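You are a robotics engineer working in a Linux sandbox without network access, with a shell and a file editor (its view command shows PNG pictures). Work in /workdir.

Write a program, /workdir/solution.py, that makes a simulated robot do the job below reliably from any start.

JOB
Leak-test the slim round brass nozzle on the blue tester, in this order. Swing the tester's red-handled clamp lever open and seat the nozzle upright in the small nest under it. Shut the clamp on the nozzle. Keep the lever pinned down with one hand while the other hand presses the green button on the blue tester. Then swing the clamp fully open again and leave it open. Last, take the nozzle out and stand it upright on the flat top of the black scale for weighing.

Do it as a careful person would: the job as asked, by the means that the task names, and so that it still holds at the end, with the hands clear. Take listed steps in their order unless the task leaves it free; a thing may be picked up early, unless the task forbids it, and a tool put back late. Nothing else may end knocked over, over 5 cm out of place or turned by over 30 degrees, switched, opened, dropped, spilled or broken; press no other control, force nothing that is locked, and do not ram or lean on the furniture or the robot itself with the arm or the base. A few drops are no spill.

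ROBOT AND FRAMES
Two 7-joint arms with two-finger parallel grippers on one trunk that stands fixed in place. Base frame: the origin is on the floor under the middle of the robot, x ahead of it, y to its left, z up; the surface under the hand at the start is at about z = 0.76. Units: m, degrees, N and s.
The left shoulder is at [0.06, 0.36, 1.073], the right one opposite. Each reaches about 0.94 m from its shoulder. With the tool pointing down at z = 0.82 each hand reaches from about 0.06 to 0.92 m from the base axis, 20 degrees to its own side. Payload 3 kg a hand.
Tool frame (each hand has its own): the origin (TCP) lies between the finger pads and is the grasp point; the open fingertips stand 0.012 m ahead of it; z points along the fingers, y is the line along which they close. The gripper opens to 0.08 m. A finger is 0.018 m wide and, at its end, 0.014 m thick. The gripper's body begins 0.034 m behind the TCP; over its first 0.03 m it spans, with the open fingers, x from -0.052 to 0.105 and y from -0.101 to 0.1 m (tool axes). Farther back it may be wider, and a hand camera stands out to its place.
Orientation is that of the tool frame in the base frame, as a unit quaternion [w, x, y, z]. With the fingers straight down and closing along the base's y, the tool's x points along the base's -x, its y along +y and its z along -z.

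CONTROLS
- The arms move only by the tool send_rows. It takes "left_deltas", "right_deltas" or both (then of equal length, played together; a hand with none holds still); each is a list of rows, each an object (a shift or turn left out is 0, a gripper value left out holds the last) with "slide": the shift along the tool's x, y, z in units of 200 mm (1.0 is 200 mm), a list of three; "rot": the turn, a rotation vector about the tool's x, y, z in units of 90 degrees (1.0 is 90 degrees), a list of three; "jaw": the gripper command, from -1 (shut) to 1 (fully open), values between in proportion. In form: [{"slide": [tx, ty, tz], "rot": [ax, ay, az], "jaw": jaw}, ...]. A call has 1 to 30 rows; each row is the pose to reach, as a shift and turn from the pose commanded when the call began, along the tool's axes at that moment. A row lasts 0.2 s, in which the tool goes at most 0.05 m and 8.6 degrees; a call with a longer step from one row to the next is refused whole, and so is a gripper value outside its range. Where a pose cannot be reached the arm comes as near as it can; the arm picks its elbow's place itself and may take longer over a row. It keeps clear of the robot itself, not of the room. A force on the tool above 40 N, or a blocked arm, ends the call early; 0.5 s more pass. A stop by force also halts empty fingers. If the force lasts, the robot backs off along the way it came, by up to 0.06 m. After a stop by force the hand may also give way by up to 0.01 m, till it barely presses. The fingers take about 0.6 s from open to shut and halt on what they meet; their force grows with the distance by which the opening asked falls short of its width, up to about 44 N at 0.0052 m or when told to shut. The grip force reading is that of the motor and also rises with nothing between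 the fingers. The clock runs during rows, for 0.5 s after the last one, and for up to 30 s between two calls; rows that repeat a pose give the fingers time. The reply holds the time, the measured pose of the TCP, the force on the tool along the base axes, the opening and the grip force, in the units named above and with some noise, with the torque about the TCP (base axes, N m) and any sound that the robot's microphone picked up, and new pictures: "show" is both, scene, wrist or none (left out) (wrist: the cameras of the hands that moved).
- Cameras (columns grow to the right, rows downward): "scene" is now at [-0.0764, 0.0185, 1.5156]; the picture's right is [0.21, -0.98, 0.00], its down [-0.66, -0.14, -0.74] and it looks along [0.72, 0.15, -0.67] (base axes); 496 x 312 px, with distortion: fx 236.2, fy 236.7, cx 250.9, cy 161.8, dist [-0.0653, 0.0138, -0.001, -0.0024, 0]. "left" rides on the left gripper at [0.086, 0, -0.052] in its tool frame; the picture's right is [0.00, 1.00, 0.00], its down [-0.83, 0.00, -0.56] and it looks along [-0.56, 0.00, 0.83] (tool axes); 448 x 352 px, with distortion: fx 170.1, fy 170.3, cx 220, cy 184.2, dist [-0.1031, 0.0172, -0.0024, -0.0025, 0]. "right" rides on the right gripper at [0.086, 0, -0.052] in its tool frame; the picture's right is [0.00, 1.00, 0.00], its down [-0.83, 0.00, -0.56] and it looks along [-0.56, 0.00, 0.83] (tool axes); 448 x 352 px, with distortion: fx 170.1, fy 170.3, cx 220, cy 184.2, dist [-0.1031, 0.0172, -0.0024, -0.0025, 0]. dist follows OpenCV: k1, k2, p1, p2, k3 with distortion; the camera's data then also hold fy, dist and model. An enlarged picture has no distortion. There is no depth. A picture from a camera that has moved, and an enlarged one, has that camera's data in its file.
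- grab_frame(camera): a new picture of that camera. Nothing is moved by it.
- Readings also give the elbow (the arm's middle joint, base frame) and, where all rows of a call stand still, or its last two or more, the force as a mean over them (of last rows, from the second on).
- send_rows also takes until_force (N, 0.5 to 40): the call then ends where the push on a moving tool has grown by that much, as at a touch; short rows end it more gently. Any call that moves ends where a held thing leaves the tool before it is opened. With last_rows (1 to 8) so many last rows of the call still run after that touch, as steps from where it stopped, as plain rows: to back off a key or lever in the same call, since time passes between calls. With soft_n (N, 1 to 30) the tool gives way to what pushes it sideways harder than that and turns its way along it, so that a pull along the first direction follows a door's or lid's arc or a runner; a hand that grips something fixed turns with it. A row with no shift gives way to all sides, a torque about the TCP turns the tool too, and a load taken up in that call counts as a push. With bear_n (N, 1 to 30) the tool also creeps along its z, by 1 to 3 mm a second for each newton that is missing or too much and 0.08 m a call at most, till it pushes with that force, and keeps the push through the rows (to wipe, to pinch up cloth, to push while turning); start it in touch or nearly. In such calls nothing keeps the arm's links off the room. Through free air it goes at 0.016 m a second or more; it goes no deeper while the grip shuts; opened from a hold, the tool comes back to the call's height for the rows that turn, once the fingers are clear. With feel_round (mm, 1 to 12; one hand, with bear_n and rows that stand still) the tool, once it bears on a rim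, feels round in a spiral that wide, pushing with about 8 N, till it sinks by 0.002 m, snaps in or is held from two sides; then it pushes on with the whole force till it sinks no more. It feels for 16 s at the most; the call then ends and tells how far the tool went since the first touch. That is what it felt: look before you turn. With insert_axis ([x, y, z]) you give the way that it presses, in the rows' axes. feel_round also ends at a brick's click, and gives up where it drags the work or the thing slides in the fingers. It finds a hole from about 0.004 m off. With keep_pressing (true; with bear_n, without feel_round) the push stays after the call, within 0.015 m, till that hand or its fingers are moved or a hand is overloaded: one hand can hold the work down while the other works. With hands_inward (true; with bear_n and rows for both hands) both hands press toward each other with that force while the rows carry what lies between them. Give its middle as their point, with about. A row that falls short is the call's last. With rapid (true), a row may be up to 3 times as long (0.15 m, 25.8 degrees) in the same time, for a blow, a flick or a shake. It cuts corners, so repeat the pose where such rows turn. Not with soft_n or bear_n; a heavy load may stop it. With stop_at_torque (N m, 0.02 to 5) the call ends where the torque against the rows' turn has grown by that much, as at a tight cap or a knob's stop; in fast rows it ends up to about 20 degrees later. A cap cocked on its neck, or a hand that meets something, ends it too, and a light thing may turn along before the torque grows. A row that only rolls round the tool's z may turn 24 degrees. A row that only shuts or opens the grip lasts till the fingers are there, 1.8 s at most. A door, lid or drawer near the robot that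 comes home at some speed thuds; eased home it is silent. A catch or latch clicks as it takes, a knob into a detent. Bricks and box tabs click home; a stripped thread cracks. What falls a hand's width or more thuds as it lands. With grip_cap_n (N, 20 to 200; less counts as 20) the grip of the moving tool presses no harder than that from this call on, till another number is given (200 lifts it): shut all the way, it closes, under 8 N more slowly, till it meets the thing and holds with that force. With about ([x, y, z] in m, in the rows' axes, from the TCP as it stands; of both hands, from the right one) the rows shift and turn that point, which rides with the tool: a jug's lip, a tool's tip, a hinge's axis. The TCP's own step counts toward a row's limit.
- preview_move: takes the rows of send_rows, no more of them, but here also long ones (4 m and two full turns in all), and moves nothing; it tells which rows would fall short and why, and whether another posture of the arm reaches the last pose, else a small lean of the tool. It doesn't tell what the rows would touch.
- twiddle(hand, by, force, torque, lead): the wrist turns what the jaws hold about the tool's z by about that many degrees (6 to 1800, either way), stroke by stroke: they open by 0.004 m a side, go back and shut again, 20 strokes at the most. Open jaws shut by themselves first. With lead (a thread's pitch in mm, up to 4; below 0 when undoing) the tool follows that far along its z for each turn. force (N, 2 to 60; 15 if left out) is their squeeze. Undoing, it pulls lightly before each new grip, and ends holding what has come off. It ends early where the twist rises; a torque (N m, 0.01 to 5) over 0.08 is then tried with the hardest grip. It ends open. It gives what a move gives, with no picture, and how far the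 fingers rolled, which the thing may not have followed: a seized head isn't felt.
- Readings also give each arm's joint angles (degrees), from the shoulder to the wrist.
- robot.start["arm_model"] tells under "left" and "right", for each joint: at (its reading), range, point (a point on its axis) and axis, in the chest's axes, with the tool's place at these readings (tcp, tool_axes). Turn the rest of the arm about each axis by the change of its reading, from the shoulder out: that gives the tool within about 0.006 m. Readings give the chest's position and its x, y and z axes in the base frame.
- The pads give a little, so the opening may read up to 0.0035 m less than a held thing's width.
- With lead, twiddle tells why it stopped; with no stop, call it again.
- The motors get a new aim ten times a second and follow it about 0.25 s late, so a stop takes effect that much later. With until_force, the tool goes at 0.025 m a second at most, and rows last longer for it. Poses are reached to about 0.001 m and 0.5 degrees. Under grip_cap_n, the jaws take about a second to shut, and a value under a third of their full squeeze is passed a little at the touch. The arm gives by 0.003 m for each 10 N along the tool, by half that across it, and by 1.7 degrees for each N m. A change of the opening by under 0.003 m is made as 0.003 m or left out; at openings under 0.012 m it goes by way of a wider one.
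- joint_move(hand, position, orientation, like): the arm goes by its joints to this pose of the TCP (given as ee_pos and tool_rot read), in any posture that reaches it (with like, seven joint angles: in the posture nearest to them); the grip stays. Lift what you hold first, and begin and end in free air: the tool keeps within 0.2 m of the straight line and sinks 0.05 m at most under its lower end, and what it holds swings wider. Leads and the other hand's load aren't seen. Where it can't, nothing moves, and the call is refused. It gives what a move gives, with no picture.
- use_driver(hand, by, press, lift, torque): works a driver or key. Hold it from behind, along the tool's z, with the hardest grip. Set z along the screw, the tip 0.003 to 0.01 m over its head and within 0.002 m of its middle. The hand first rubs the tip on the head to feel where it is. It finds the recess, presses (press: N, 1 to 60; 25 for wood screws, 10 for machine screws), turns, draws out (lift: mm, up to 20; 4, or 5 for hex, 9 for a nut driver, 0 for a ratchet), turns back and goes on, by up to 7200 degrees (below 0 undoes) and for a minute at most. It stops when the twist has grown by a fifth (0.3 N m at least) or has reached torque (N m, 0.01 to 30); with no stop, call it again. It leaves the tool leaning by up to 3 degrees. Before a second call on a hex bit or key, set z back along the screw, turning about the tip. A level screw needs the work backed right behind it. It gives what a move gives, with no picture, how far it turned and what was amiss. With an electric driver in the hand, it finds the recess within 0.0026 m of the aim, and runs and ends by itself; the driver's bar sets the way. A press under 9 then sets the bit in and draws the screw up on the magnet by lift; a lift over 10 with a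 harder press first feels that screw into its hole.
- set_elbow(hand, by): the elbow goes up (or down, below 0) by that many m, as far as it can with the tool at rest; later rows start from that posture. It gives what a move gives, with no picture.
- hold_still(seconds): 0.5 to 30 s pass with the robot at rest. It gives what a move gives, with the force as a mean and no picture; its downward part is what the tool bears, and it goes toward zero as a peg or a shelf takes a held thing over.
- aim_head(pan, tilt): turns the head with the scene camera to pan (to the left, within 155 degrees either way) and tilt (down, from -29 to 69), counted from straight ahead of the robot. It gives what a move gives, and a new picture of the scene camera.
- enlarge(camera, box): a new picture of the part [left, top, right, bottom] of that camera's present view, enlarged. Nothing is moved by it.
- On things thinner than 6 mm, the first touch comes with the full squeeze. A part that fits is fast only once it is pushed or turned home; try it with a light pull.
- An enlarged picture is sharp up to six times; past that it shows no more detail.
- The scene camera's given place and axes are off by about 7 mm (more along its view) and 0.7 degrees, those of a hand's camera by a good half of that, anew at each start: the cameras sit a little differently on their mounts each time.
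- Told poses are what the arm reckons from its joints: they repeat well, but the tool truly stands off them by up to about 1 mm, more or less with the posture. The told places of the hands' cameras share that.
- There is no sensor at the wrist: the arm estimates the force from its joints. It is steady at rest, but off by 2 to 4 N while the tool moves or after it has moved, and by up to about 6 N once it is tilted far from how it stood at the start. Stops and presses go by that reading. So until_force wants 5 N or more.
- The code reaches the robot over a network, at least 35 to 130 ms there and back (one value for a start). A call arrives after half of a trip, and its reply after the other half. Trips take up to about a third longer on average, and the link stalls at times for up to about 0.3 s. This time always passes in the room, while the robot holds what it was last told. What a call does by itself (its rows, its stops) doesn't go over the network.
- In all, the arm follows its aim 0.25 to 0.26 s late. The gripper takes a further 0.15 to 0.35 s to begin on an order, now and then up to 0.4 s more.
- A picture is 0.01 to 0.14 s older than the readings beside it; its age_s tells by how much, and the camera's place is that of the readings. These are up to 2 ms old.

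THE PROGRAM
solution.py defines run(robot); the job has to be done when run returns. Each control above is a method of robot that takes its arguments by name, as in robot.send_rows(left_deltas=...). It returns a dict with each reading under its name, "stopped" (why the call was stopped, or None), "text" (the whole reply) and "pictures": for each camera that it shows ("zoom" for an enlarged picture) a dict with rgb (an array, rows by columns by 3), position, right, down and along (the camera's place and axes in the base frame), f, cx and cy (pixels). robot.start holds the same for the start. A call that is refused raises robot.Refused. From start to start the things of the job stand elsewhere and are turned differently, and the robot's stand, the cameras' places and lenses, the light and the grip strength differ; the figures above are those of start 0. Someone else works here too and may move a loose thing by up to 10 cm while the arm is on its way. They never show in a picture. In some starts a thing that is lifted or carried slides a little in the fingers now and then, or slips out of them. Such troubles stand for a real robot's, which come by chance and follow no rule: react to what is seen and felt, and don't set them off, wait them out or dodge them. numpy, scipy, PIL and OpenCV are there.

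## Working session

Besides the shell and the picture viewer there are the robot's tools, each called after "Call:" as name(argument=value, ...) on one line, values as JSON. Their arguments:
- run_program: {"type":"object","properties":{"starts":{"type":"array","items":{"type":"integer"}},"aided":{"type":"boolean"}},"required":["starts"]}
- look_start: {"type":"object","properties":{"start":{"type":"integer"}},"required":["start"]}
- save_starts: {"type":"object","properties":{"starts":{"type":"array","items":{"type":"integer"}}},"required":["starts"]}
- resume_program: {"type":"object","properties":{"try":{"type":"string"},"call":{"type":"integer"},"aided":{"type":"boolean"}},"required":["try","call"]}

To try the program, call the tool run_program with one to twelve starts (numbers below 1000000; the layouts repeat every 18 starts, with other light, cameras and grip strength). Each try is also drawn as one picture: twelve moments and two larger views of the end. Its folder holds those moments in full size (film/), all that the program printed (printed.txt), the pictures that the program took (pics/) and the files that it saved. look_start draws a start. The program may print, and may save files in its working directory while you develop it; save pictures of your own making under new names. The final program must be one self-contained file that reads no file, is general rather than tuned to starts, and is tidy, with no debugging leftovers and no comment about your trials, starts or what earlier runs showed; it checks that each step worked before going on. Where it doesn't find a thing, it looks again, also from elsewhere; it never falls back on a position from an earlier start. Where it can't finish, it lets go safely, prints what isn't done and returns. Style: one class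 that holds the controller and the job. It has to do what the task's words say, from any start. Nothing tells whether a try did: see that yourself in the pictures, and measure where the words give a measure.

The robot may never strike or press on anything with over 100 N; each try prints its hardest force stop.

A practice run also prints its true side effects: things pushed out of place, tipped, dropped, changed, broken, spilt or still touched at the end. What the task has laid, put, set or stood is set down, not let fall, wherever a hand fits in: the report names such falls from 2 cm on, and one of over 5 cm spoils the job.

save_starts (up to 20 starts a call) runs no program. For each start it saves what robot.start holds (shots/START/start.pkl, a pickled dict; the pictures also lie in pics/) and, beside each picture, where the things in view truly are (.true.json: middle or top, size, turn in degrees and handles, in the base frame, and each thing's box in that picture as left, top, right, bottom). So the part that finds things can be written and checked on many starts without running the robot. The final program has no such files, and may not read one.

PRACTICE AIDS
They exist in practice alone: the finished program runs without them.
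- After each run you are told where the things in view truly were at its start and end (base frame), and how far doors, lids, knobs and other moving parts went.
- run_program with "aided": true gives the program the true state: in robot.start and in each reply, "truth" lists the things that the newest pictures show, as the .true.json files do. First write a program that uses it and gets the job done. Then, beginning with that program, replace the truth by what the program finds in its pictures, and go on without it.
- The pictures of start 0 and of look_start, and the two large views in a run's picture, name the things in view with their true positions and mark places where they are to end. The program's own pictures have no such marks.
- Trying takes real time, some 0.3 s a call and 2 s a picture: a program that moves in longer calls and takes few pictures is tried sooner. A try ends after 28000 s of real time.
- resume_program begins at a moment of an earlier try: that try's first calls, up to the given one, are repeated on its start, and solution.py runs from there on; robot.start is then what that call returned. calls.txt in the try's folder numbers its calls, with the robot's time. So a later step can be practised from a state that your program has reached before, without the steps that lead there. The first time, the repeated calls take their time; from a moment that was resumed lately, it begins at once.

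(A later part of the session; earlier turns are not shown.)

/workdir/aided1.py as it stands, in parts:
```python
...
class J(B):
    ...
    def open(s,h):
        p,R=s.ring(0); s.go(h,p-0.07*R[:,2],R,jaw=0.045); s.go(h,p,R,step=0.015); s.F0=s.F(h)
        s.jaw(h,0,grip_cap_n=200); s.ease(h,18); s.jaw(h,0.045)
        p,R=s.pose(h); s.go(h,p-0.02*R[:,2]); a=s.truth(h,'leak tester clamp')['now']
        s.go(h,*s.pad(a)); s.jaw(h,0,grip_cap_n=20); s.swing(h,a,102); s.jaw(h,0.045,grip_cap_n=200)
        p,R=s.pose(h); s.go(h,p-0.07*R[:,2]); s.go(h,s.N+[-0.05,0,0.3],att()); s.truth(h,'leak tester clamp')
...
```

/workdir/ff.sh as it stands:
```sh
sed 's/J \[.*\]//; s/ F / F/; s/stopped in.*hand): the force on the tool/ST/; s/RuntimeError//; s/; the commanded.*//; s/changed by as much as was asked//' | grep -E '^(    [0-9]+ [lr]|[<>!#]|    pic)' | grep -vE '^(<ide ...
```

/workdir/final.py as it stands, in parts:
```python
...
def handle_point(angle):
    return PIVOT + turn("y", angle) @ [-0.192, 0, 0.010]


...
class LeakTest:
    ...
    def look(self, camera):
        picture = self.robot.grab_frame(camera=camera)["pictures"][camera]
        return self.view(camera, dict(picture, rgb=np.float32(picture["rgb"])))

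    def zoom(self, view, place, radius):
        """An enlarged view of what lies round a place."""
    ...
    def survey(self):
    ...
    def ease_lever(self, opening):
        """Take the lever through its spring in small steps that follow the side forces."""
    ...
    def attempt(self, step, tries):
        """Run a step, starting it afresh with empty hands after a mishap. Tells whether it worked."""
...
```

Call:
run_program(starts=[48,49,50,51,52,53,54,55,56,57])

```text
start 48: the program ran to its end; ended at 403 s after 248 calls; force stops 1, the hardest at 40 N; side effects: none; picture: runs/021_start48/film.png
truly, at the start (base frame, m): leak tester clamp middle [0.532, -0.05, 0.868], turned to -0.0 degrees (shut 0.0, open 100.0); brass nozzle middle [0.234, -0.091, 0.785], turned -6.0 degrees; leak tester nest top [0.535, -0.05, 0.795], turned -90.0 degrees; leak test start button middle [0.515, -0.185, 0.808], slid to -0.0 (shut 0.0, open 0.005); parts scale pan top [0.462, 0.18, 0.778], turned -90.0 degrees; full carton left flap middle [0.372, -0.357, 0.844], turned to 258.0 degrees (shut 0.0, open 240.0); full carton back flap middle [0.546, -0.458, 0.84], turned to 260.0 degrees (shut 0.0, open 240.0); parts scale middle [0.444, 0.18, 0.769], turned -90.0 degrees; parts scale tare button middle [0.358, 0.125, 0.779], slid to -0.0 (shut 0.0, open 0.002); brass fitting middle [0.514, -0.39, 0.788], turned -34.0 degrees; brass fitting middle [0.479, -0.39, 0.788], turned -71.0 degrees; brass fitting middle [0.443, -0.39, 0.788], turned -48.0 degrees; brass fitting middle [0.514, -0.424, 0.788], turned -61.0 degrees; brass fitting middle [0.479, -0.424, 0.788], turned -38.0 degrees; brass fitting middle [0.407, -0.39, 0.788], turned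 -85.0 degrees; brass fitting middle [0.443, -0.424, 0.788], turned -75.0 degrees
truly, at the end (base frame, m): leak tester clamp middle [0.654, -0.05, 0.968], turned to 100.0 degrees (shut 0.0, open 100.0); brass nozzle middle [0.457, 0.181, 0.803], turned -6.0 degrees; leak tester nest top [0.535, -0.05, 0.795], turned -90.0 degrees; leak test start button middle [0.515, -0.185, 0.808], slid to -0.0 (shut 0.0, open 0.005); parts scale pan top [0.462, 0.18, 0.778], turned -90.0 degrees; full carton back flap middle [0.546, -0.458, 0.84], turned to 260.0 degrees (shut 0.0, open 240.0); full carton left flap middle [0.372, -0.357, 0.844], turned to 258.0 degrees (shut 0.0, open 240.0); brass fitting middle [0.479, -0.39, 0.788], turned -71.0 degrees; brass fitting middle [0.514, -0.39, 0.788], turned -34.0 degrees; brass fitting middle [0.479, -0.424, 0.788], turned -38.0 degrees; brass fitting middle [0.443, -0.39, 0.788], turned -48.0 degrees; full carton right flap middle [0.372, -0.559, 0.844], turned to 258.0 degrees (shut 0.0, open 240.0); brass fitting middle [0.514, -0.424, 0.788], turned -61.0 degrees; brass fitting middle [0.443, -0.424, 0.788], turned -75.0 degrees; full carton middle [0.372, -0.458, 0.822], turned -90.0 degrees; brass fitting middle [0.479, -0.458, 0.788], turned -65.0 degrees
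truly, parts that move: leak tester clamp turns from 0 (shut) to 100 (open) degrees: -0 at the start, -0 to 100 on the way, 100 at the end; leak test start button slides from 0 (shut) to 5 (open) mm: -0 at the start, -0 to 4.3 on the way, -0 at the end; full carton left flap turns from 0 (shut) to 240 (open) degrees: 258 at the start, 258 to 258 on the way, 258 at the end; full carton back flap turns from 0 (shut) to 240 (open) degrees: 260 at the start, 260 to 260 on the way, 260 at the end; parts scale tare button slides from 0 (shut) to 2 (open) mm: -0 at the start, -0 to -0 on the way, -0 at the end; full carton right flap turns from 0 (shut) to 240 (open) degrees: 258 at the start, 258 to 258 on the way, 258 at the end; left drawer selector turns from -50 (shut) to 50 (open) degrees: 0 at the start, 0 to 0 on the way, 0 at the end; right drawer selector turns from -50 (shut) to 50 (open) degrees: 0 at the start, 0 to 0 on the way, 0 at the end
Mishap: the left arm stopped: stopped in row 1 (left hand): the force on the tool passed its limit at 40 N (the readings are from after the stop); the commanded pose is now the measured one
The tester shows PASS.
Done: the nozzle is tested and stands on the scale, and the clamp is open.

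start 49: the program ran to its end; ended at 404 s after 238 calls; force stops 0; side effects: none; picture: runs/021_start49/film.png
truly, at the start (base frame, m): leak tester clamp middle [0.582, 0.0, 0.868], turned to -0.0 degrees (shut 0.0, open 100.0); brass nozzle middle [0.258, 0.164, 0.785], turned 105.0 degrees; leak tester nest top [0.585, 0.0, 0.795], turned -90.0 degrees; leak test start button middle [0.565, -0.135, 0.808], slid to -0.0 (shut 0.0, open 0.005); parts scale pan top [0.468, 0.23, 0.778], turned -90.0 degrees
truly, at the end (base frame, m): leak tester clamp middle [0.704, 0.0, 0.968], turned to 100.0 degrees (shut 0.0, open 100.0); brass nozzle middle [0.47, 0.226, 0.803], turned 105.0 degrees; leak tester nest top [0.585, 0.0, 0.795], turned -90.0 degrees; leak test start button middle [0.565, -0.135, 0.808], slid to -0.0 (shut 0.0, open 0.005); parts scale pan top [0.468, 0.23, 0.778], turned -90.0 degrees; full carton left flap middle [0.422, -0.307, 0.844], turned to 258.0 degrees (shut 0.0, open 240.0); full carton back flap middle [0.596, -0.408, 0.84], turned to 260.0 degrees (shut 0.0, open 240.0); full carton right flap middle [0.422, -0.509, 0.844], turned to 258.0 degrees (shut 0.0, open 240.0); full carton middle [0.422, -0.408, 0.822], turned -90.0 degrees; cardboard divider middle [0.422, -0.408, 0.792], turned -90.0 degrees; brass fitting middle [0.493, -0.374, 0.788], turned -75.0 degrees; brass fitting middle [0.493, -0.408, 0.788], turned -42.0 degrees; brass fitting middle [0.457, -0.374, 0.788], turned -52.0 degrees; brass fitting middle [0.457, -0.408, 0.788], turned -79.0 degrees; brass fitting middle [0.529, -0.374, 0.788], turned -38.0 degrees; brass fitting middle [0.493, -0.34, 0.788], turned -48.0 degrees
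truly, parts that move: leak tester clamp turns from 0 (shut) to 100 (open) degrees: -0 at the start, -0 to 100 on the way, 100 at the end; leak test start button slides from 0 (shut) to 5 (open) mm: -0 at the start, -0 to 4.4 on the way, -0 at the end; parts scale tare button slides from 0 (shut) to 2 (open) mm: -0 at the start, -0 to -0 on the way, -0 at the end; full carton left flap turns from 0 (shut) to 240 (open) degrees: 258 at the start, 258 to 258 on the way, 258 at the end; full carton back flap turns from 0 (shut) to 240 (open) degrees: 260 at the start, 260 to 260 on the way, 260 at the end; full carton right flap turns from 0 (shut) to 240 (open) degrees: 258 at the start, 258 to 258 on the way, 258 at the end; right drawer selector turns from -50 (shut) to 50 (open) degrees: 0 at the start, 0 to 0 on the way, 0 at the end; left drawer selector turns from -50 (shut) to 50 (open) degrees: 0 at the start, 0 to 0 on the way, 0 at the end
The tester shows PASS.
Done: the nozzle is tested and stands on the scale, and the clamp is open.

start 50: the program ran to its end; ended at 382 s after 240 calls; force stops 0; side effects: none; picture: runs/021_start50/film.png
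truly, at the start (base frame, m): leak tester clamp middle [0.582, -0.05, 0.868], turned to -0.0 degrees (shut 0.0, open 100.0); brass nozzle middle [0.415, -0.06, 0.785], turned 102.0 degrees; leak tester nest top [0.585, -0.05, 0.795], turned -90.0 degrees; leak test start button middle [0.565, -0.185, 0.808], slid to -0.0 (shut 0.0, open 0.005); parts scale pan top [0.528, 0.18, 0.778], turned -90.0 degrees; full carton left flap middle [0.422, -0.357, 0.844], turned to 258.0 degrees (shut 0.0, open 240.0)
truly, at the end (base frame, m): leak tester clamp middle [0.704, -0.05, 0.968], turned to 100.0 degrees (shut 0.0, open 100.0); brass nozzle middle [0.521, 0.181, 0.803], turned 105.0 degrees; leak tester nest top [0.585, -0.05, 0.795], turned -90.0 degrees; leak test start button middle [0.565, -0.185, 0.808], slid to -0.0 (shut 0.0, open 0.005); parts scale pan top [0.528, 0.18, 0.778], turned -90.0 degrees; full carton left flap middle [0.422, -0.357, 0.844], turned to 258.0 degrees (shut 0.0, open 240.0); full carton back flap middle [0.596, -0.458, 0.84], turned to 260.0 degrees (shut 0.0, open 240.0); full carton right flap middle [0.422, -0.559, 0.844], turned to 258.0 degrees (shut 0.0, open 240.0); full carton middle [0.422, -0.458, 0.822], turned -90.0 degrees; brass fitting middle [0.493, -0.39, 0.788], turned -48.0 degrees; brass fitting middle [0.457, -0.39, 0.788], turned -85.0 degrees; brass fitting middle [0.493, -0.424, 0.788], turned -75.0 degrees; brass fitting middle [0.457, -0.424, 0.788], turned -52.0 degrees; brass fitting middle [0.529, -0.39, 0.788], turned -71.0 degrees; brass fitting middle [0.422, -0.39, 0.788], turned -62.0 degrees; brass fitting middle [0.529, -0.424, 0.788], turned -38.0 degrees
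truly, parts that move: leak tester clamp turns from 0 (shut) to 100 (open) degrees: -0 at the start, -0 to 100 on the way, 100 at the end; leak test start button slides from 0 (shut) to 5 (open) mm: -0 at the start, -0 to 4.1 on the way, -0 at the end; full carton left flap turns from 0 (shut) to 240 (open) degrees: 258 at the start, 258 to 258 on the way, 258 at the end; full carton back flap turns from 0 (shut) to 240 (open) degrees: 260 at the start, 260 to 260 on the way, 260 at the end; full carton right flap turns from 0 (shut) to 240 (open) degrees: 258 at the start, 258 to 258 on the way, 258 at the end; left drawer selector turns from -50 (shut) to 50 (open) degrees: 0 at the start, 0 to 0 on the way, 0 at the end; right drawer selector turns from -50 (shut) to 50 (open) degrees: 0 at the start, 0 to 0 on the way, 0 at the end; index table button slides from 0 (shut) to 5 (open) mm: -0 at the start, -0 to -0 on the way, -0 at the end
The tester shows PASS.
Done: the nozzle is tested and stands on the scale, and the clamp is open.

start 51: the program ran to its end; ended at 370 s after 234 calls; force stops 0; side effects: none; picture: runs/021_start51/film.png
truly, at the start (base frame, m): leak tester clamp middle [0.632, 0.0, 0.868], turned to -0.0 degrees (shut 0.0, open 100.0); brass nozzle middle [0.32, -0.005, 0.785], turned -93.0 degrees; leak tester nest top [0.635, 0.0, 0.795], turned -90.0 degrees; leak test start button middle [0.615, -0.135, 0.808], slid to -0.0 (shut 0.0, open 0.005); parts scale pan top [0.568, 0.23, 0.778], turned -90.0 degrees; full carton left flap middle [0.472, -0.307, 0.844], turned to 258.0 degrees (shut 0.0, open 240.0); full carton back flap middle [0.646, -0.408, 0.84], turned to 260.0 degrees (shut 0.0, open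 240.0); brass fitting middle [0.543, -0.374, 0.788], turned -75.0 degrees; brass fitting middle [0.507, -0.374, 0.788], turned -52.0 degrees; brass fitting middle [0.579, -0.374, 0.788], turned -38.0 degrees; brass fitting middle [0.472, -0.374, 0.788], turned -89.0 degrees; brass fitting middle [0.614, -0.374, 0.788], turned -61.0 degrees; full carton middle [0.472, -0.408, 0.822], turned -90.0 degrees
truly, at the end (base frame, m): leak tester clamp middle [0.754, 0.0, 0.968], turned to 100.0 degrees (shut 0.0, open 100.0); brass nozzle middle [0.56, 0.228, 0.803], turned -94.0 degrees; leak tester nest top [0.635, 0.0, 0.795], turned -90.0 degrees; leak test start button middle [0.615, -0.135, 0.808], slid to -0.0 (shut 0.0, open 0.005); parts scale pan top [0.568, 0.23, 0.778], turned -90.0 degrees; full carton left flap middle [0.472, -0.307, 0.844], turned to 258.0 degrees (shut 0.0, open 240.0); full carton right flap middle [0.472, -0.509, 0.844], turned to 258.0 degrees (shut 0.0, open 240.0); full carton middle [0.472, -0.408, 0.822], turned -90.0 degrees; full carton back flap middle [0.646, -0.408, 0.84], turned to 260.0 degrees (shut 0.0, open 240.0); cardboard divider middle [0.472, -0.408, 0.792], turned -90.0 degrees; full carton front flap middle [0.298, -0.408, 0.84], turned to 260.0 degrees (shut 0.0, open 240.0); brass fitting middle [0.472, -0.374, 0.788], turned -89.0 degrees; brass fitting middle [0.472, -0.408, 0.788], turned -56.0 degrees; brass fitting middle [0.507, -0.374, 0.788], turned -52.0 degrees; brass fitting middle [0.507, -0.408, 0.788], turned -79.0 degrees; brass fitting middle [0.436, -0.374, 0.788], turned -66.0 degrees
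truly, parts that move: leak tester clamp turns from 0 (shut) to 100 (open) degrees: -0 at the start, -0 to 100 on the way, 100 at the end; leak test start button slides from 0 (shut) to 5 (open) mm: -0 at the start, -0 to 4.2 on the way, -0 at the end; full carton left flap turns from 0 (shut) to 240 (open) degrees: 258 at the start, 258 to 258 on the way, 258 at the end; full carton back flap turns from 0 (shut) to 240 (open) degrees: 260 at the start, 260 to 260 on the way, 260 at the end; parts scale tare button slides from 0 (shut) to 2 (open) mm: -0 at the start, -0 to -0 on the way, -0 at the end; full carton right flap turns from 0 (shut) to 240 (open) degrees: 258 at the start, 258 to 258 on the way, 258 at the end; full carton front flap turns from 0 (shut) to 240 (open) degrees: 260 at the start, 260 to 260 on the way, 260 at the end; left drawer selector turns from -50 (shut) to 50 (open) degrees: 0 at the start, 0 to 0 on the way, 0 at the end
The tester shows PASS.
Done: the nozzle is tested and stands on the scale, and the clamp is open.

start 52: the program ran to its end; ended at 399 s after 241 calls; force stops 0; side effects: none; picture: runs/021_start52/film.png
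truly, at the start (base frame, m): leak tester clamp middle [0.582, -0.1, 0.868], turned to -0.0 degrees (shut 0.0, open 100.0); brass nozzle middle [0.297, -0.088, 0.785], turned -175.0 degrees; leak tester nest top [0.585, -0.1, 0.795], turned -90.0 degrees; leak test start button middle [0.565, -0.235, 0.808], slid to -0.0 (shut 0.0, open 0.005); parts scale pan top [0.54, 0.13, 0.778], turned -90.0 degrees; full carton left flap middle [0.422, -0.407, 0.844], turned to 258.0 degrees (shut 0.0, open 240.0); full carton back flap middle [0.596, -0.508, 0.84], turned to 260.0 degrees (shut 0.0, open 240.0); brass fitting middle [0.529, -0.44, 0.788], turned -71.0 degrees; brass fitting middle [0.564, -0.44, 0.788], turned -34.0 degrees; brass fitting middle [0.493, -0.44, 0.788], turned -48.0 degrees; parts scale middle [0.522, 0.13, 0.769], turned -90.0 degrees; brass fitting middle [0.458, -0.44, 0.788], turned -85.0 degrees; brass fitting middle [0.529, -0.474, 0.788], turned -38.0 degrees; brass fitting middle [0.564, -0.474, 0.788], turned -61.0 degrees; brass fitting middle [0.493, -0.474, 0.788], turned -75.0 degrees; brass fitting middle [0.458, -0.474, 0.788], turned -52.0 degrees
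truly, at the end (base frame, m): leak tester clamp middle [0.704, -0.1, 0.968], turned to 99.9 degrees (shut 0.0, open 100.0); brass nozzle middle [0.536, 0.131, 0.803], turned -174.0 degrees; leak tester nest top [0.585, -0.1, 0.795], turned -90.0 degrees; leak test start button middle [0.565, -0.235, 0.808], slid to -0.0 (shut 0.0, open 0.005); parts scale pan top [0.54, 0.13, 0.778], turned -90.0 degrees; full carton left flap middle [0.422, -0.407, 0.844], turned to 258.0 degrees (shut 0.0, open 240.0); full carton back flap middle [0.596, -0.508, 0.84], turned to 260.0 degrees (shut 0.0, open 240.0); brass fitting middle [0.493, -0.44, 0.788], turned -48.0 degrees; brass fitting middle [0.458, -0.44, 0.788], turned -85.0 degrees; brass fitting middle [0.529, -0.44, 0.788], turned -71.0 degrees; full carton middle [0.422, -0.508, 0.822], turned -90.0 degrees; brass fitting middle [0.422, -0.44, 0.788], turned -62.0 degrees; brass fitting middle [0.493, -0.474, 0.788], turned -75.0 degrees; brass fitting middle [0.458, -0.474, 0.788], turned -52.0 degrees; brass fitting middle [0.529, -0.474, 0.788], turned -38.0 degrees; brass fitting middle [0.564, -0.44, 0.788], turned -34.0 degrees
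truly, parts that move: leak tester clamp turns from 0 (shut) to 100 (open) degrees: -0 at the start, -0 to 100 on the way, 99.9 at the end; leak test start button slides from 0 (shut) to 5 (open) mm: -0 at the start, -0 to 4.4 on the way, -0 at the end; full carton left flap turns from 0 (shut) to 240 (open) degrees: 258 at the start, 258 to 258 on the way, 258 at the end; full carton back flap turns from 0 (shut) to 240 (open) degrees: 260 at the start, 260 to 260 on the way, 260 at the end; left drawer selector turns from -50 (shut) to 50 (open) degrees: 0 at the start, 0 to 0 on the way, 0 at the end; right drawer selector turns from -50 (shut) to 50 (open) degrees: 0 at the start, 0 to 0 on the way, 0 at the end; index table button slides from 0 (shut) to 5 (open) mm: -0 at the start, -0 to -0 on the way, -0 at the end; left shuttle selector turns from -50 (shut) to 50 (open) degrees: 50 at the start, 50 to 50 on the way, 50 at the end
The tester shows PASS.
Done: the nozzle is tested and stands on the scale, and the clamp is open.

start 53: the program ran to its end; ended at 399 s after 239 calls; force stops 0; side effects: none; picture: runs/021_start53/film.png
truly, at the start (base frame, m): leak tester clamp middle [0.632, -0.1, 0.868], turned to -0.0 degrees (shut 0.0, open 100.0); brass nozzle middle [0.412, -0.096, 0.785], turned -19.0 degrees; leak tester nest top [0.635, -0.1, 0.795], turned -90.0 degrees; leak test start button middle [0.615, -0.235, 0.808], slid to -0.0 (shut 0.0, open 0.005); parts scale pan top [0.625, 0.13, 0.778], turned -90.0 degrees; full carton left flap middle [0.472, -0.407, 0.844], turned to 258.0 degrees (shut 0.0, open 240.0); full carton back flap middle [0.646, -0.508, 0.84], turned to 260.0 degrees (shut 0.0, open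 240.0); brass fitting middle [0.507, -0.474, 0.788], turned -52.0 degrees; brass fitting middle [0.543, -0.474, 0.788], turned -75.0 degrees; brass fitting middle [0.472, -0.474, 0.788], turned -89.0 degrees; full carton middle [0.472, -0.508, 0.822], turned -90.0 degrees; brass fitting middle [0.579, -0.474, 0.788], turned -38.0 degrees; brass fitting middle [0.436, -0.474, 0.788], turned -66.0 degrees; cardboard divider middle [0.472, -0.508, 0.792], turned -90.0 degrees; brass fitting middle [0.614, -0.474, 0.788], turned -61.0 degrees; brass fitting middle [0.401, -0.474, 0.788], turned -43.0 degrees
truly, at the end (base frame, m): leak tester clamp middle [0.754, -0.1, 0.968], turned to 100.0 degrees (shut 0.0, open 100.0); brass nozzle middle [0.618, 0.128, 0.803], turned -17.0 degrees; leak tester nest top [0.635, -0.1, 0.795], turned -90.0 degrees; leak test start button middle [0.615, -0.235, 0.808], slid to -0.0 (shut 0.0, open 0.005); parts scale pan top [0.625, 0.13, 0.778], turned -90.0 degrees; full carton left flap middle [0.472, -0.407, 0.844], turned to 258.0 degrees (shut 0.0, open 240.0); full carton middle [0.472, -0.508, 0.822], turned -90.0 degrees; brass fitting middle [0.472, -0.44, 0.788], turned -62.0 degrees; brass fitting middle [0.507, -0.44, 0.788], turned -85.0 degrees; brass fitting middle [0.436, -0.44, 0.788], turned -39.0 degrees; full carton back flap middle [0.646, -0.508, 0.84], turned to 260.0 degrees (shut 0.0, open 240.0); brass fitting middle [0.543, -0.44, 0.788], turned -48.0 degrees; brass fitting middle [0.472, -0.474, 0.788], turned -89.0 degrees; brass fitting middle [0.507, -0.474, 0.788], turned -52.0 degrees; brass fitting middle [0.401, -0.44, 0.788], turned -76.0 degrees; brass fitting middle [0.436, -0.474, 0.788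], turned -66.0 degrees
truly, parts that move: leak tester clamp turns from 0 (shut) to 100 (open) degrees: -0 at the start, -0 to 100 on the way, 100 at the end; leak test start button slides from 0 (shut) to 5 (open) mm: -0 at the start, -0 to 4.7 on the way, -0 at the end; full carton left flap turns from 0 (shut) to 240 (open) degrees: 258 at the start, 258 to 258 on the way, 258 at the end; full carton back flap turns from 0 (shut) to 240 (open) degrees: 260 at the start, 260 to 260 on the way, 260 at the end; full carton right flap turns from 0 (shut) to 240 (open) degrees: 258 at the start, 258 to 258 on the way, 258 at the end; full carton front flap turns from 0 (shut) to 240 (open) degrees: 260 at the start, 260 to 260 on the way, 260 at the end; left drawer selector turns from -50 (shut) to 50 (open) degrees: 0 at the start, 0 to 0 on the way, 0 at the end; right drawer selector turns from -50 (shut) to 50 (open) degrees: 0 at the start, 0 to 0 on the way, 0 at the end
The tester shows PASS.
Done: the nozzle is tested and stands on the scale, and the clamp is open.

start 54: the program ran to its end; ended at 439 s after 278 calls; force stops 0; side effects: none; picture: runs/021_start54/film.png
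truly, at the start (base frame, m): leak tester clamp middle [0.582, -0.05, 0.868], turned to -0.0 degrees (shut 0.0, open 100.0); brass nozzle middle [0.396, -0.266, 0.785], turned 7.0 degrees; leak tester nest top [0.585, -0.05, 0.795], turned -90.0 degrees; leak test start button middle [0.565, -0.185, 0.808], slid to -0.0 (shut 0.0, open 0.005); parts scale pan top [0.579, 0.18, 0.778], turned -90.0 degrees; full carton left flap middle [0.422, -0.357, 0.844], turned to 258.0 degrees (shut 0.0, open 240.0); brass fitting middle [0.422, -0.39, 0.788], turned -62.0 degrees; brass fitting middle [0.386, -0.39, 0.788], turned -39.0 degrees; brass fitting middle [0.457, -0.39, 0.788], turned -85.0 degrees; full carton middle [0.422, -0.458, 0.822], turned -90.0 degrees; brass fitting middle [0.351, -0.39, 0.788], turned -76.0 degrees; brass fitting middle [0.493, -0.39, 0.788], turned -48.0 degrees; brass fitting middle [0.422, -0.424, 0.788], turned -89.0 degrees; full carton front flap middle [0.248, -0.458, 0.84], turned to 260.0 degrees (shut 0.0, open 240.0); brass fitting middle [0.386, -0.424, 0.788], turned -66.0 degrees; brass fitting middle [0.457, -0.424, 0.788], turned -52.0 degrees
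truly, at the end (base frame, m): leak tester clamp middle [0.704, -0.05, 0.968], turned to 100.0 degrees (shut 0.0, open 100.0); brass nozzle middle [0.571, 0.184, 0.803], turned 105.0 degrees; leak tester nest top [0.585, -0.05, 0.795], turned -90.0 degrees; leak test start button middle [0.565, -0.185, 0.808], slid to -0.0 (shut 0.0, open 0.005); parts scale pan top [0.579, 0.18, 0.778], turned -90.0 degrees; full carton left flap middle [0.422, -0.357, 0.844], turned to 258.0 degrees (shut 0.0, open 240.0); full carton back flap middle [0.596, -0.458, 0.84], turned to 260.0 degrees (shut 0.0, open 240.0); full carton right flap middle [0.422, -0.559, 0.844], turned to 258.0 degrees (shut 0.0, open 240.0); full carton middle [0.422, -0.458, 0.822], turned -90.0 degrees; brass fitting middle [0.493, -0.39, 0.788], turned -48.0 degrees; brass fitting middle [0.457, -0.39, 0.788], turned -85.0 degrees; brass fitting middle [0.493, -0.424, 0.788], turned -75.0 degrees; brass fitting middle [0.457, -0.424, 0.788], turned -52.0 degrees; brass fitting middle [0.529, -0.39, 0.788], turned -71.0 degrees; brass fitting middle [0.529, -0.424, 0.788], turned -38.0 degrees; brass fitting middle [0.422, -0.39, 0.788], turned -62.0 degrees
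truly, parts that move: leak tester clamp turns from 0 (shut) to 100 (open) degrees: -0 at the start, -0 to 100 on the way, 100 at the end; leak test start button slides from 0 (shut) to 5 (open) mm: -0 at the start, -0 to 4.1 on the way, -0 at the end; full carton left flap turns from 0 (shut) to 240 (open) degrees: 258 at the start, 258 to 258 on the way, 258 at the end; full carton front flap turns from 0 (shut) to 240 (open) degrees: 260 at the start, 260 to 260 on the way, 260 at the end; full carton back flap turns from 0 (shut) to 240 (open) degrees: 260 at the start, 260 to 260 on the way, 260 at the end; full carton right flap turns from 0 (shut) to 240 (open) degrees: 258 at the start, 258 to 258 on the way, 258 at the end; left drawer selector turns from -50 (shut) to 50 (open) degrees: 0 at the start, 0 to 0 on the way, 0 at the end; right drawer selector turns from -50 (shut) to 50 (open) degrees: 0 at the start, 0 to 0 on the way, 0 at the end
Mishap: the nozzle has slid in the fingers
The tester shows PASS.
Done: the nozzle is tested and stands on the scale, and the clamp is open.

start 55: the program ran to its end; ended at 441 s after 270 calls; force stops 0; side effects: none; picture: runs/021_start55/film.png
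truly, at the start (base frame, m): leak tester clamp middle [0.532, 0.0, 0.868], turned to -0.0 degrees (shut 0.0, open 100.0); brass nozzle middle [0.353, -0.222, 0.785], turned -124.0 degrees; leak tester nest top [0.535, 0.0, 0.795], turned -90.0 degrees; leak test start button middle [0.515, -0.135, 0.808], slid to -0.0 (shut 0.0, open 0.005); parts scale pan top [0.471, 0.23, 0.778], turned -90.0 degrees; full carton back flap middle [0.546, -0.408, 0.84], turned to 260.0 degrees (shut 0.0, open 240.0); left shuttle selector middle [0.79, -0.29, 0.853], turned to 50.0 degrees (shut -50.0, open 50.0); full carton left flap middle [0.372, -0.307, 0.844], turned to 258.0 degrees (shut 0.0, open 240.0); brass fitting middle [0.514, -0.34, 0.788], turned -34.0 degrees; brass fitting middle [0.514, -0.374, 0.788], turned -61.0 degrees; right shuttle selector middle [0.79, -0.415, 0.853], turned to -50.0 degrees (shut -50.0, open 50.0); brass fitting middle [0.479, -0.34, 0.788], turned -71.0 degrees; right drawer selector middle [0.79, -0.165, 0.853], turned to 0.0 degrees (shut -50.0, open 50.0); brass fitting middle [0.479, -0.374, 0.788], turned -38.0 degrees; brass fitting middle [0.514, -0.408, 0.788], turned -88.0 degrees; brass fitting middle [0.443, -0.34, 0.788], turned -48.0 degrees
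truly, at the end (base frame, m): leak tester clamp middle [0.654, 0.0, 0.968], turned to 100.0 degrees (shut 0.0, open 100.0); brass nozzle middle [0.469, 0.227, 0.803], turned -45.0 degrees; leak tester nest top [0.535, 0.0, 0.795], turned -90.0 degrees; leak test start button middle [0.515, -0.135, 0.808], slid to -0.0 (shut 0.0, open 0.005); parts scale pan top [0.471, 0.23, 0.778], turned -90.0 degrees; full carton back flap middle [0.546, -0.408, 0.84], turned to 260.0 degrees (shut 0.0, open 240.0); full carton left flap middle [0.372, -0.307, 0.844], turned to 258.0 degrees (shut 0.0, open 240.0); full carton right flap middle [0.372, -0.509, 0.844], turned to 258.0 degrees (shut 0.0, open 240.0); full carton middle [0.372, -0.408, 0.822], turned -90.0 degrees; brass fitting middle [0.479, -0.374, 0.788], turned -38.0 degrees; brass fitting middle [0.479, -0.408, 0.788], turned -65.0 degrees; brass fitting middle [0.514, -0.374, 0.788], turned -61.0 degrees; brass fitting middle [0.514, -0.408, 0.788], turned -88.0 degrees; brass fitting middle [0.443, -0.374, 0.788], turned -75.0 degrees; brass fitting middle [0.443, -0.408, 0.788], turned -42.0 degrees; brass fitting middle [0.479, -0.34, 0.788], turned -71.0 degrees
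truly, parts that move: leak tester clamp turns from 0 (shut) to 100 (open) degrees: -0 at the start, -0 to 100 on the way, 100 at the end; leak test start button slides from 0 (shut) to 5 (open) mm: -0 at the start, -0 to 4.5 on the way, -0 at the end; full carton back flap turns from 0 (shut) to 240 (open) degrees: 260 at the start, 260 to 260 on the way, 260 at the end; left shuttle selector turns from -50 (shut) to 50 (open) degrees: 50 at the start, 50 to 50 on the way, 50 at the end; full carton left flap turns from 0 (shut) to 240 (open) degrees: 258 at the start, 258 to 258 on the way, 258 at the end; right shuttle selector turns from -50 (shut) to 50 (open) degrees: -50 at the start, -50 to -50 on the way, -50 at the end; right drawer selector turns from -50 (shut) to 50 (open) degrees: 0 at the start, 0 to 0 on the way, 0 at the end; full carton right flap turns from 0 (shut) to 240 (open) degrees: 258 at the start, 258 to 258 on the way, 258 at the end
Mishap: the nozzle has slid in the fingers
The tester shows PASS.
Done: the nozzle is tested and stands on the scale, and the clamp is open.

start 56: the program ran to its end; ended at 389 s after 241 calls; force stops 0; side effects: none; picture: runs/021_start56/film.png
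truly, at the start (base frame, m): leak tester clamp middle [0.632, 0.0, 0.868], turned to -0.0 degrees (shut 0.0, open 100.0); brass nozzle middle [0.318, 0.016, 0.785], turned -69.0 degrees; leak tester nest top [0.635, 0.0, 0.795], turned -90.0 degrees; leak test start button middle [0.615, -0.135, 0.808], slid to -0.0 (shut 0.0, open 0.005); parts scale pan top [0.748, 0.23, 0.778], turned -90.0 degrees; full carton back flap middle [0.646, -0.408, 0.84], turned to 260.0 degrees (shut 0.0, open 240.0); full carton left flap middle [0.472, -0.307, 0.844], turned to 258.0 degrees (shut 0.0, open 240.0); left shuttle selector middle [0.89, -0.29, 0.853], turned to 50.0 degrees (shut -50.0, open 50.0); brass fitting middle [0.614, -0.34, 0.788], turned -34.0 degrees; brass fitting middle [0.579, -0.34, 0.788], turned -71.0 degrees; right drawer selector middle [0.89, -0.165, 0.853], turned to 0.0 degrees (shut -50.0, open 50.0)
truly, at the end (base frame, m): leak tester clamp middle [0.754, 0.0, 0.968], turned to 100.0 degrees (shut 0.0, open 100.0); brass nozzle middle [0.738, 0.227, 0.803], turned -70.0 degrees; leak tester nest top [0.635, 0.0, 0.795], turned -90.0 degrees; leak test start button middle [0.615, -0.135, 0.808], slid to -0.0 (shut 0.0, open 0.005); parts scale pan top [0.748, 0.23, 0.778], turned -90.0 degrees; full carton left flap middle [0.472, -0.307, 0.844], turned to 258.0 degrees (shut 0.0, open 240.0); full carton right flap middle [0.472, -0.509, 0.844], turned to 258.0 degrees (shut 0.0, open 240.0); full carton middle [0.472, -0.408, 0.822], turned -90.0 degrees; full carton back flap middle [0.646, -0.408, 0.84], turned to 260.0 degrees (shut 0.0, open 240.0); cardboard divider middle [0.472, -0.408, 0.792], turned -90.0 degrees; full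 carton front flap middle [0.298, -0.408, 0.84], turned to 260.0 degrees (shut 0.0, open 240.0); brass fitting middle [0.472, -0.374, 0.788], turned -89.0 degrees; brass fitting middle [0.472, -0.408, 0.788], turned -56.0 degrees; brass fitting middle [0.507, -0.374, 0.788], turned -52.0 degrees; brass fitting middle [0.507, -0.408, 0.788], turned -79.0 degrees; brass fitting middle [0.436, -0.374, 0.788], turned -66.0 degrees
truly, parts that move: leak tester clamp turns from 0 (shut) to 100 (open) degrees: -0 at the start, -0 to 100 on the way, 100 at the end; leak test start button slides from 0 (shut) to 5 (open) mm: -0 at the start, -0 to 4.2 on the way, -0 at the end; full carton back flap turns from 0 (shut) to 240 (open) degrees: 260 at the start, 260 to 260 on the way, 260 at the end; full carton left flap turns from 0 (shut) to 240 (open) degrees: 258 at the start, 258 to 258 on the way, 258 at the end; left shuttle selector turns from -50 (shut) to 50 (open) degrees: 50 at the start, 50 to 50 on the way, 50 at the end; right drawer selector turns from -50 (shut) to 50 (open) degrees: 0 at the start, 0 to 0 on the way, 0 at the end; full carton right flap turns from 0 (shut) to 240 (open) degrees: 258 at the start, 258 to 258 on the way, 258 at the end; full carton front flap turns from 0 (shut) to 240 (open) degrees: 260 at the start, 260 to 260 on the way, 260 at the end
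The tester shows PASS.
Done: the nozzle is tested and stands on the scale, and the clamp is open.

start 57: the program ran to its end; ended at 398 s after 244 calls; force stops 0; side effects: none; picture: runs/021_start57/film.png
truly, at the start (base frame, m): leak tester clamp middle [0.582, -0.1, 0.868], turned to -0.0 degrees (shut 0.0, open 100.0); brass nozzle middle [0.28, -0.169, 0.785], turned 141.0 degrees; leak tester nest top [0.585, -0.1, 0.795], turned -90.0 degrees; leak test start button middle [0.565, -0.235, 0.808], slid to -0.0 (shut 0.0, open 0.005); parts scale pan top [0.667, 0.13, 0.778], turned -90.0 degrees; index table button middle [0.842, -0.04, 0.848], slid to -0.0 (shut 0.0, open 0.005); parts scale tare button middle [0.563, 0.075, 0.779], slid to -0.0 (shut 0.0, open 0.002); parts scale middle [0.649, 0.13, 0.769], turned -90.0 degrees; full carton left flap middle [0.422, -0.407, 0.844], turned to 258.0 degrees (shut 0.0, open 240.0); full carton back flap middle [0.596, -0.508, 0.84], turned to 260.0 degrees (shut 0.0, open 240.0); left drawer selector middle [0.84, -0.14, 0.853], turned to 0.0 degrees (shut -50.0, open 50.0)
truly, at the end (base frame, m): leak tester clamp middle [0.704, -0.1, 0.968], turned to 100.0 degrees (shut 0.0, open 100.0); brass nozzle middle [0.666, 0.13, 0.803], turned 140.0 degrees; leak tester nest top [0.585, -0.1, 0.795], turned -90.0 degrees; leak test start button middle [0.565, -0.235, 0.808], slid to -0.0 (shut 0.0, open 0.005); parts scale pan top [0.667, 0.13, 0.778], turned -90.0 degrees; full carton left flap middle [0.422, -0.407, 0.844], turned to 258.0 degrees (shut 0.0, open 240.0); full carton back flap middle [0.596, -0.508, 0.84], turned to 260.0 degrees (shut 0.0, open 240.0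); brass fitting middle [0.493, -0.44, 0.788], turned -48.0 degrees; brass fitting middle [0.457, -0.44, 0.788], turned -85.0 degrees; brass fitting middle [0.529, -0.44, 0.788], turned -71.0 degrees; full carton middle [0.422, -0.508, 0.822], turned -90.0 degrees; brass fitting middle [0.422, -0.44, 0.788], turned -62.0 degrees; brass fitting middle [0.493, -0.474, 0.788], turned -75.0 degrees; brass fitting middle [0.457, -0.474, 0.788], turned -52.0 degrees; brass fitting middle [0.529, -0.474, 0.788], turned -38.0 degrees; brass fitting middle [0.564, -0.44, 0.788], turned -34.0 degrees
truly, parts that move: leak tester clamp turns from 0 (shut) to 100 (open) degrees: -0 at the start, -0 to 100 on the way, 100 at the end; leak test start button slides from 0 (shut) to 5 (open) mm: -0 at the start, -0 to 4.4 on the way, -0 at the end; index table button slides from 0 (shut) to 5 (open) mm: -0 at the start, -0 to -0 on the way, -0 at the end; parts scale tare button slides from 0 (shut) to 2 (open) mm: -0 at the start, -0 to -0 on the way, -0 at the end; full carton left flap turns from 0 (shut) to 240 (open) degrees: 258 at the start, 258 to 258 on the way, 258 at the end; full carton back flap turns from 0 (shut) to 240 (open) degrees: 260 at the start, 260 to 260 on the way, 260 at the end; left drawer selector turns from -50 (shut) to 50 (open) degrees: 0 at the start, 0 to 0 on the way, 0 at the end; right drawer selector turns from -50 (shut) to 50 (open) degrees: 0 at the start, 0 to 0 on the way, 0 at the end
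The tester shows PASS.
Done: the nozzle is tested and stands on the scale, and the clamp is open.
```

```bash
cd /workdir && grep -n -i -B14 -A4 "40 N\|limit" runs/021_start48/calls.txt | cut -c1-200 | head -50; sed -n 24,50p runs/021_start48/calls.txt | cut -c1-160
```

```text
24 44.7 s send_rows
25 44.8 s grab_frame
26 50.0 s send_rows
27 51.9 s joint_move
28 52.1 s grab_frame
29 52.2 s enlarge
30 53.6 s send_rows
31 58.2 s send_rows
32 60.6 s send_rows
33 61.7 s send_rows
34 63.1 s send_rows
35 65.3 s send_rows
36 70.0 s send_rows
37 70.8 s joint_move
38 70.9 s grab_frame
39 71.0 s enlarge
40 72.4 s send_rows
41 77.0 s send_rows
42 79.4 s send_rows
43 80.7 s send_rows
44 82.3 s send_rows
45 83.9 s send_rows
46 85.4 s send_rows
47 87.0 s send_rows
48 88.6 s send_rows
49 90.2 s send_rows
50 91.8 s send_rows
```

View /workdir/runs/021_start48/film.png

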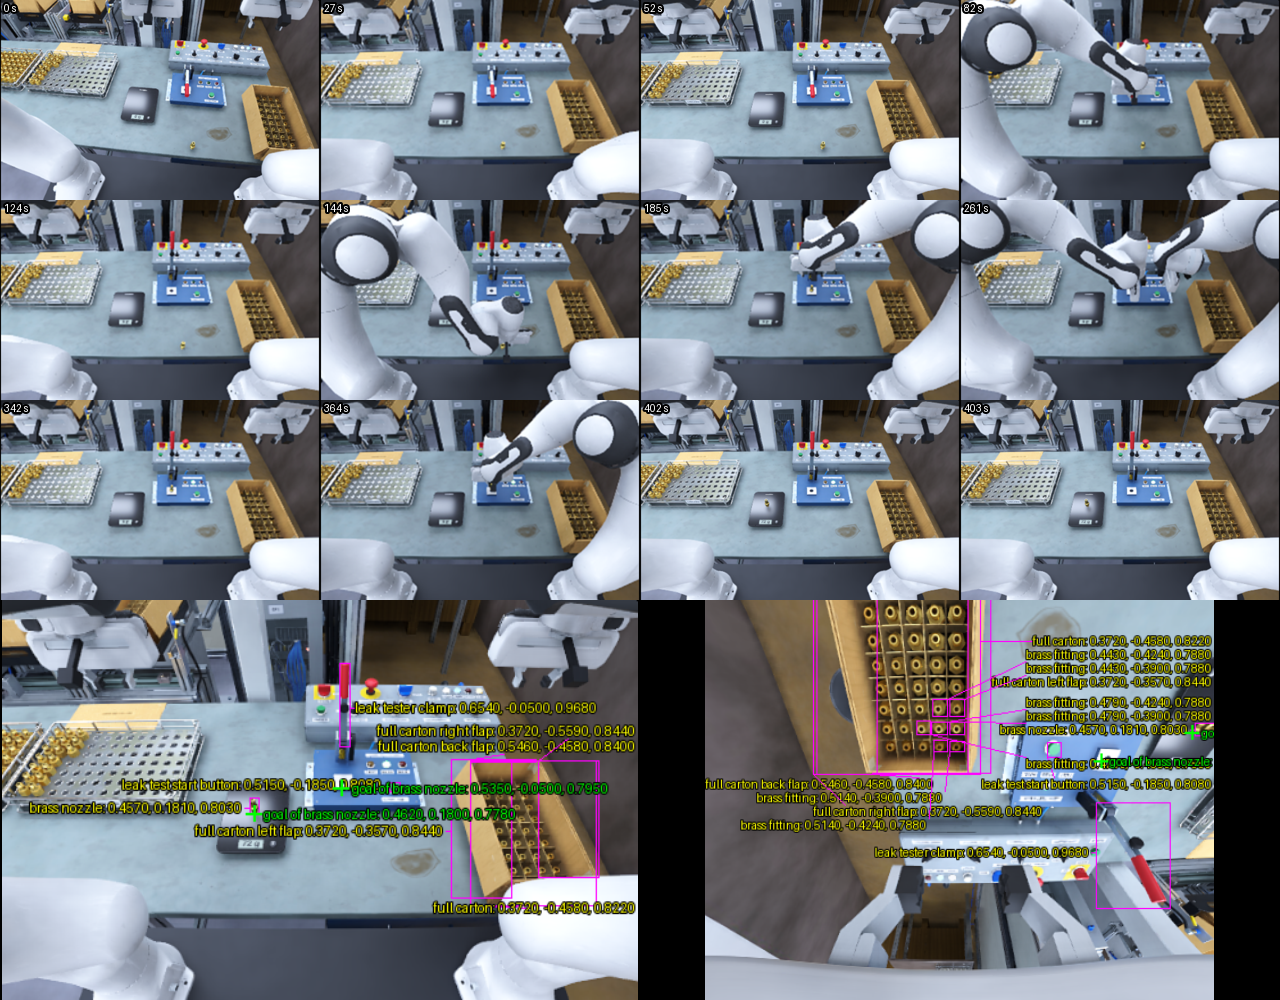

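```bash
cd /workdir && cat > t_lev.py <<'E'
import glob,re,sys,numpy as np
for d in sorted(sum([glob.glob(f'runs/{a}*/trace.txt') for a in sys.argv[1:]],[])):
    t=open(d).read(); out=[d[5:8]+d[14:-10]]
    fr=eval(re.search(r'<survey (\[.*?\])',t)[1]); out+=['dz %.1f'%((fr[2]-0.795)*1000)]
    for blk in re.findall(r'>ease_lever.*?\n(.*?)\n(?:<lever|!)',t,re.S):
        R=[(np.array(eval(a)),np.array(eval(f)),float(o),float(g)) for a,f,o,g in re.findall(r' l t \S+ (\[.*?\]) \[.*?\] F (\[.*?\]) op (\S+) (\S+)',blk)]
        F=[np.linalg.norm(r[1]) for r in R]
        if len(R)<5: out+=['SHORT']; continue
        out+=['| z%.0f'%R[2][0][2],R[3][1].round().astype(int).tolist(),'op%.0f g%.0f max%.0f'%(R[3][2]*1000,R[3][3],max(F))]
    print(*out)
E
python t_lev.py 013 016; awk '/^>ease_lever/{k++} k==1{print} /^<lever/{if(k==1)exit}' runs/016_start43/trace.txt | sh ff.sh
```

```text
01321 dz 1.1 | z63 [1, 0, 1] op0 g17 max30 | z132 [0, -1, 2] op12 g22 max3 | z111 [2, 0, 2] op0 g17 max25 | z62 [0, 0, 1] op0 g16 max29
01322 dz 0.2 | z62 [-1, 0, 0] op0 g22 max28 | z129 [-1, 0, 0] op0 g21 max25 | z62 [1, 2, 1] op0 g21 max29
01324 dz 0.1 | z62 [1, 0, 2] op0 g14 max28 | z130 [3, -2, -1] op0 g21 max27 | z62 [2, 2, 1] op0 g22 max27
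01326 dz -0.4 | z63 [1, -2, 0] op0 g31 max28 | z131 [-2, -2, 0] op0 g31 max27 | z62 [1, -1, -1] op0 g31 max28
01328 dz 0.2 | z61 [0, -1, 0] op0 g28 max28 | z130 [-1, 1, -2] op0 g29 max26 | z62 [0, 1, 2] op0 g25 max29
01335 dz -0.5 | z62 [2, 1, 2] op0 g17 max27 | z131 [1, 1, 1] op0 g17 max25 | z63 [-1, 3, 2] op0 g16 max27
01636 dz 0.5 | z63 [1, 2, 3] op0 g27 max26 | z123 [1, 1, 2] op0 g27 max24 | z63 [1, -1, 3] op0 g28 max27
01637 dz 0.2 | z62 [0, 1, 1] op0 g27 max30 | z122 [0, 2, 0] op0 g26 max25 | z63 [0, 1, 2] op0 g27 max30
01638 dz 0.7 | z62 [0, 0, 1] op0 g16 max29 | z123 [0, 1, 1] op0 g16 max25 | z62 [-1, 0, 1] op0 g16 max29
01639 dz 1.0 | z62 [4, 1, -1] op0 g15 max32 | z123 [3, -2, -3] op0 g16 max27 | z62 [2, 2, -1] op0 g17 max31
01640 dz -1.0 | z63 [0, 1, 0] op0 g19 max28 | z123 [0, 0, 0] op0 g19 max26 | z63 [0, 1, 0] op0 g18 max27
01641 dz -0.3 | z62 [0, 0, 2] op0 g18 max28 | z123 [-1, -2, 2] op0 g19 max24 | z63 [-1, -1, 2] op0 g19 max26
01642 dz -0.3 | z63 [1, 0, 1] op0 g27 max27 | z123 [0, -1, 2] op0 g28 max26 | z62 [0, 1, 1] op0 g28 max26
01643 dz 0.8 | z62 [0, 1, 0] op0 g34 max31 | z123 [4, 0, -1] op0 g31 max28 | z62 [-1, 0, 0] op0 g35 max31
01644 dz 1.0 | z62 [1, -1, 0] op0 g21 max29 | z123 [0, -1, 0] op0 g21 max26 | z63 [1, -1, 1] op0 g21 max28
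01645 dz 0.7 | z62 [1, 2, -2] op0 g27 max28 | z123 [2, 4, -2] op0 g24 max27 | z63 [1, 3, 0] op0 g26 max28
01646 dz -0.6 | z62 [-1, -1, 2] op0 g21 max27 | z123 [2, 0, 1] op0 g21 max25 | z62 [0, -1, 3] op0 g13 max26
01647 dz -0.6 | z62 [0, 1, 3] op0 g26 max27 | z124 [0, 1, 0] op0 g26 max26 | z62 [0, 3, 3] op0 g26 max27
>ease_lever () call29
    30 l t 53.7 [-105.3, 390.1, 354.3] [0.3, 0.1] F[-0.5, 0.3, -0.1] op 0.0448 0.0   
    31 l t 58.1 [-87.0, 0.4, 130.4] [-0.3, -9.1] F[1.4, 0.3, -2.3] op 0.0448 0.0   
    32 l t 60.5 [-95.4, 0.1, 62.1] [-0.3, -9.1] F[-0.4, 1.0, -0.3] op 0.0448 0.1   
    33 l t 62.0 [-95.3, 0.1, 62.3] [0.1, -9.1] F[0.1, 1.2, -0.5] op 0.0 34.3   
    34 l t 63.6 [-94.9, -0.1, 66.1] [0.0, -8.3] F[1.0, -0.4, -7.2] op 0.0 34.6   
    35 l t 65.2 [-95.0, -0.1, 66.1] [0.0, -9.2] F[3.5, -4.7, -26.5] op 0.0 34.1   
    36 l t 66.8 [-94.8, 0.0, 68.2] [0.0, -9.5] F[2.4, -2.9, -28.9] op 0.0 34.4   
    37 l t 68.4 [-94.9, -0.3, 71.3] [-0.0, -10.1] F[0.0, -3.1, -29.3] op 0.0 34.7   
    38 l t 70.0 [-95.0, -0.2, 76.4] [-0.1, -11.1] F[-8.3, 3.3, -29.9] op 0.0 34.1   
    39 l t 71.6 [-92.7, -0.6, 90.9] [-0.0, -11.5] F[-7.9, 7.1, -9.8] op 0.0 33.7   
    40 l t 73.1 [-88.3, -1.1, 108.4] [0.2, -17.2] F[1.0, 0.6, -2.4] op 0.0 34.4   
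    41 l t 74.7 [-82.9, -0.4, 124.0] [0.1, -23.1] F[-0.1, 0.4, -4.4] op 0.0 33.8   
    42 l t 76.1 [-82.8, -0.4, 124.1] [0.1, -23.1] F[0.8, 0.2, -3.6] op 0.0448 0.0   
    43 l t 78.1 [-55.1, -0.8, 188.2] [0.1, -23.1] F[-0.4, -0.5, -1.9] op 0.0448 0.0   
<lever 18.5 [18.1]
```

```bash
cd /workdir && cat > lev.py <<'E'

def main(j):
    g = j.grip
    def grip(h, o, **k):
        if o == 0: j.zoom(j.look(h), handle_point(0), 0.05)
        try: return g(h, o, **k)
        finally:
            if o == 0: j.zoom(j.look(h), handle_point(0), 0.05)
    j.grip = grip
    j.survey(); j.attempt(j.open_clamp, 3)
E
cat final.py dev.py lev.py > solution.py
```

```text
(no output)
```

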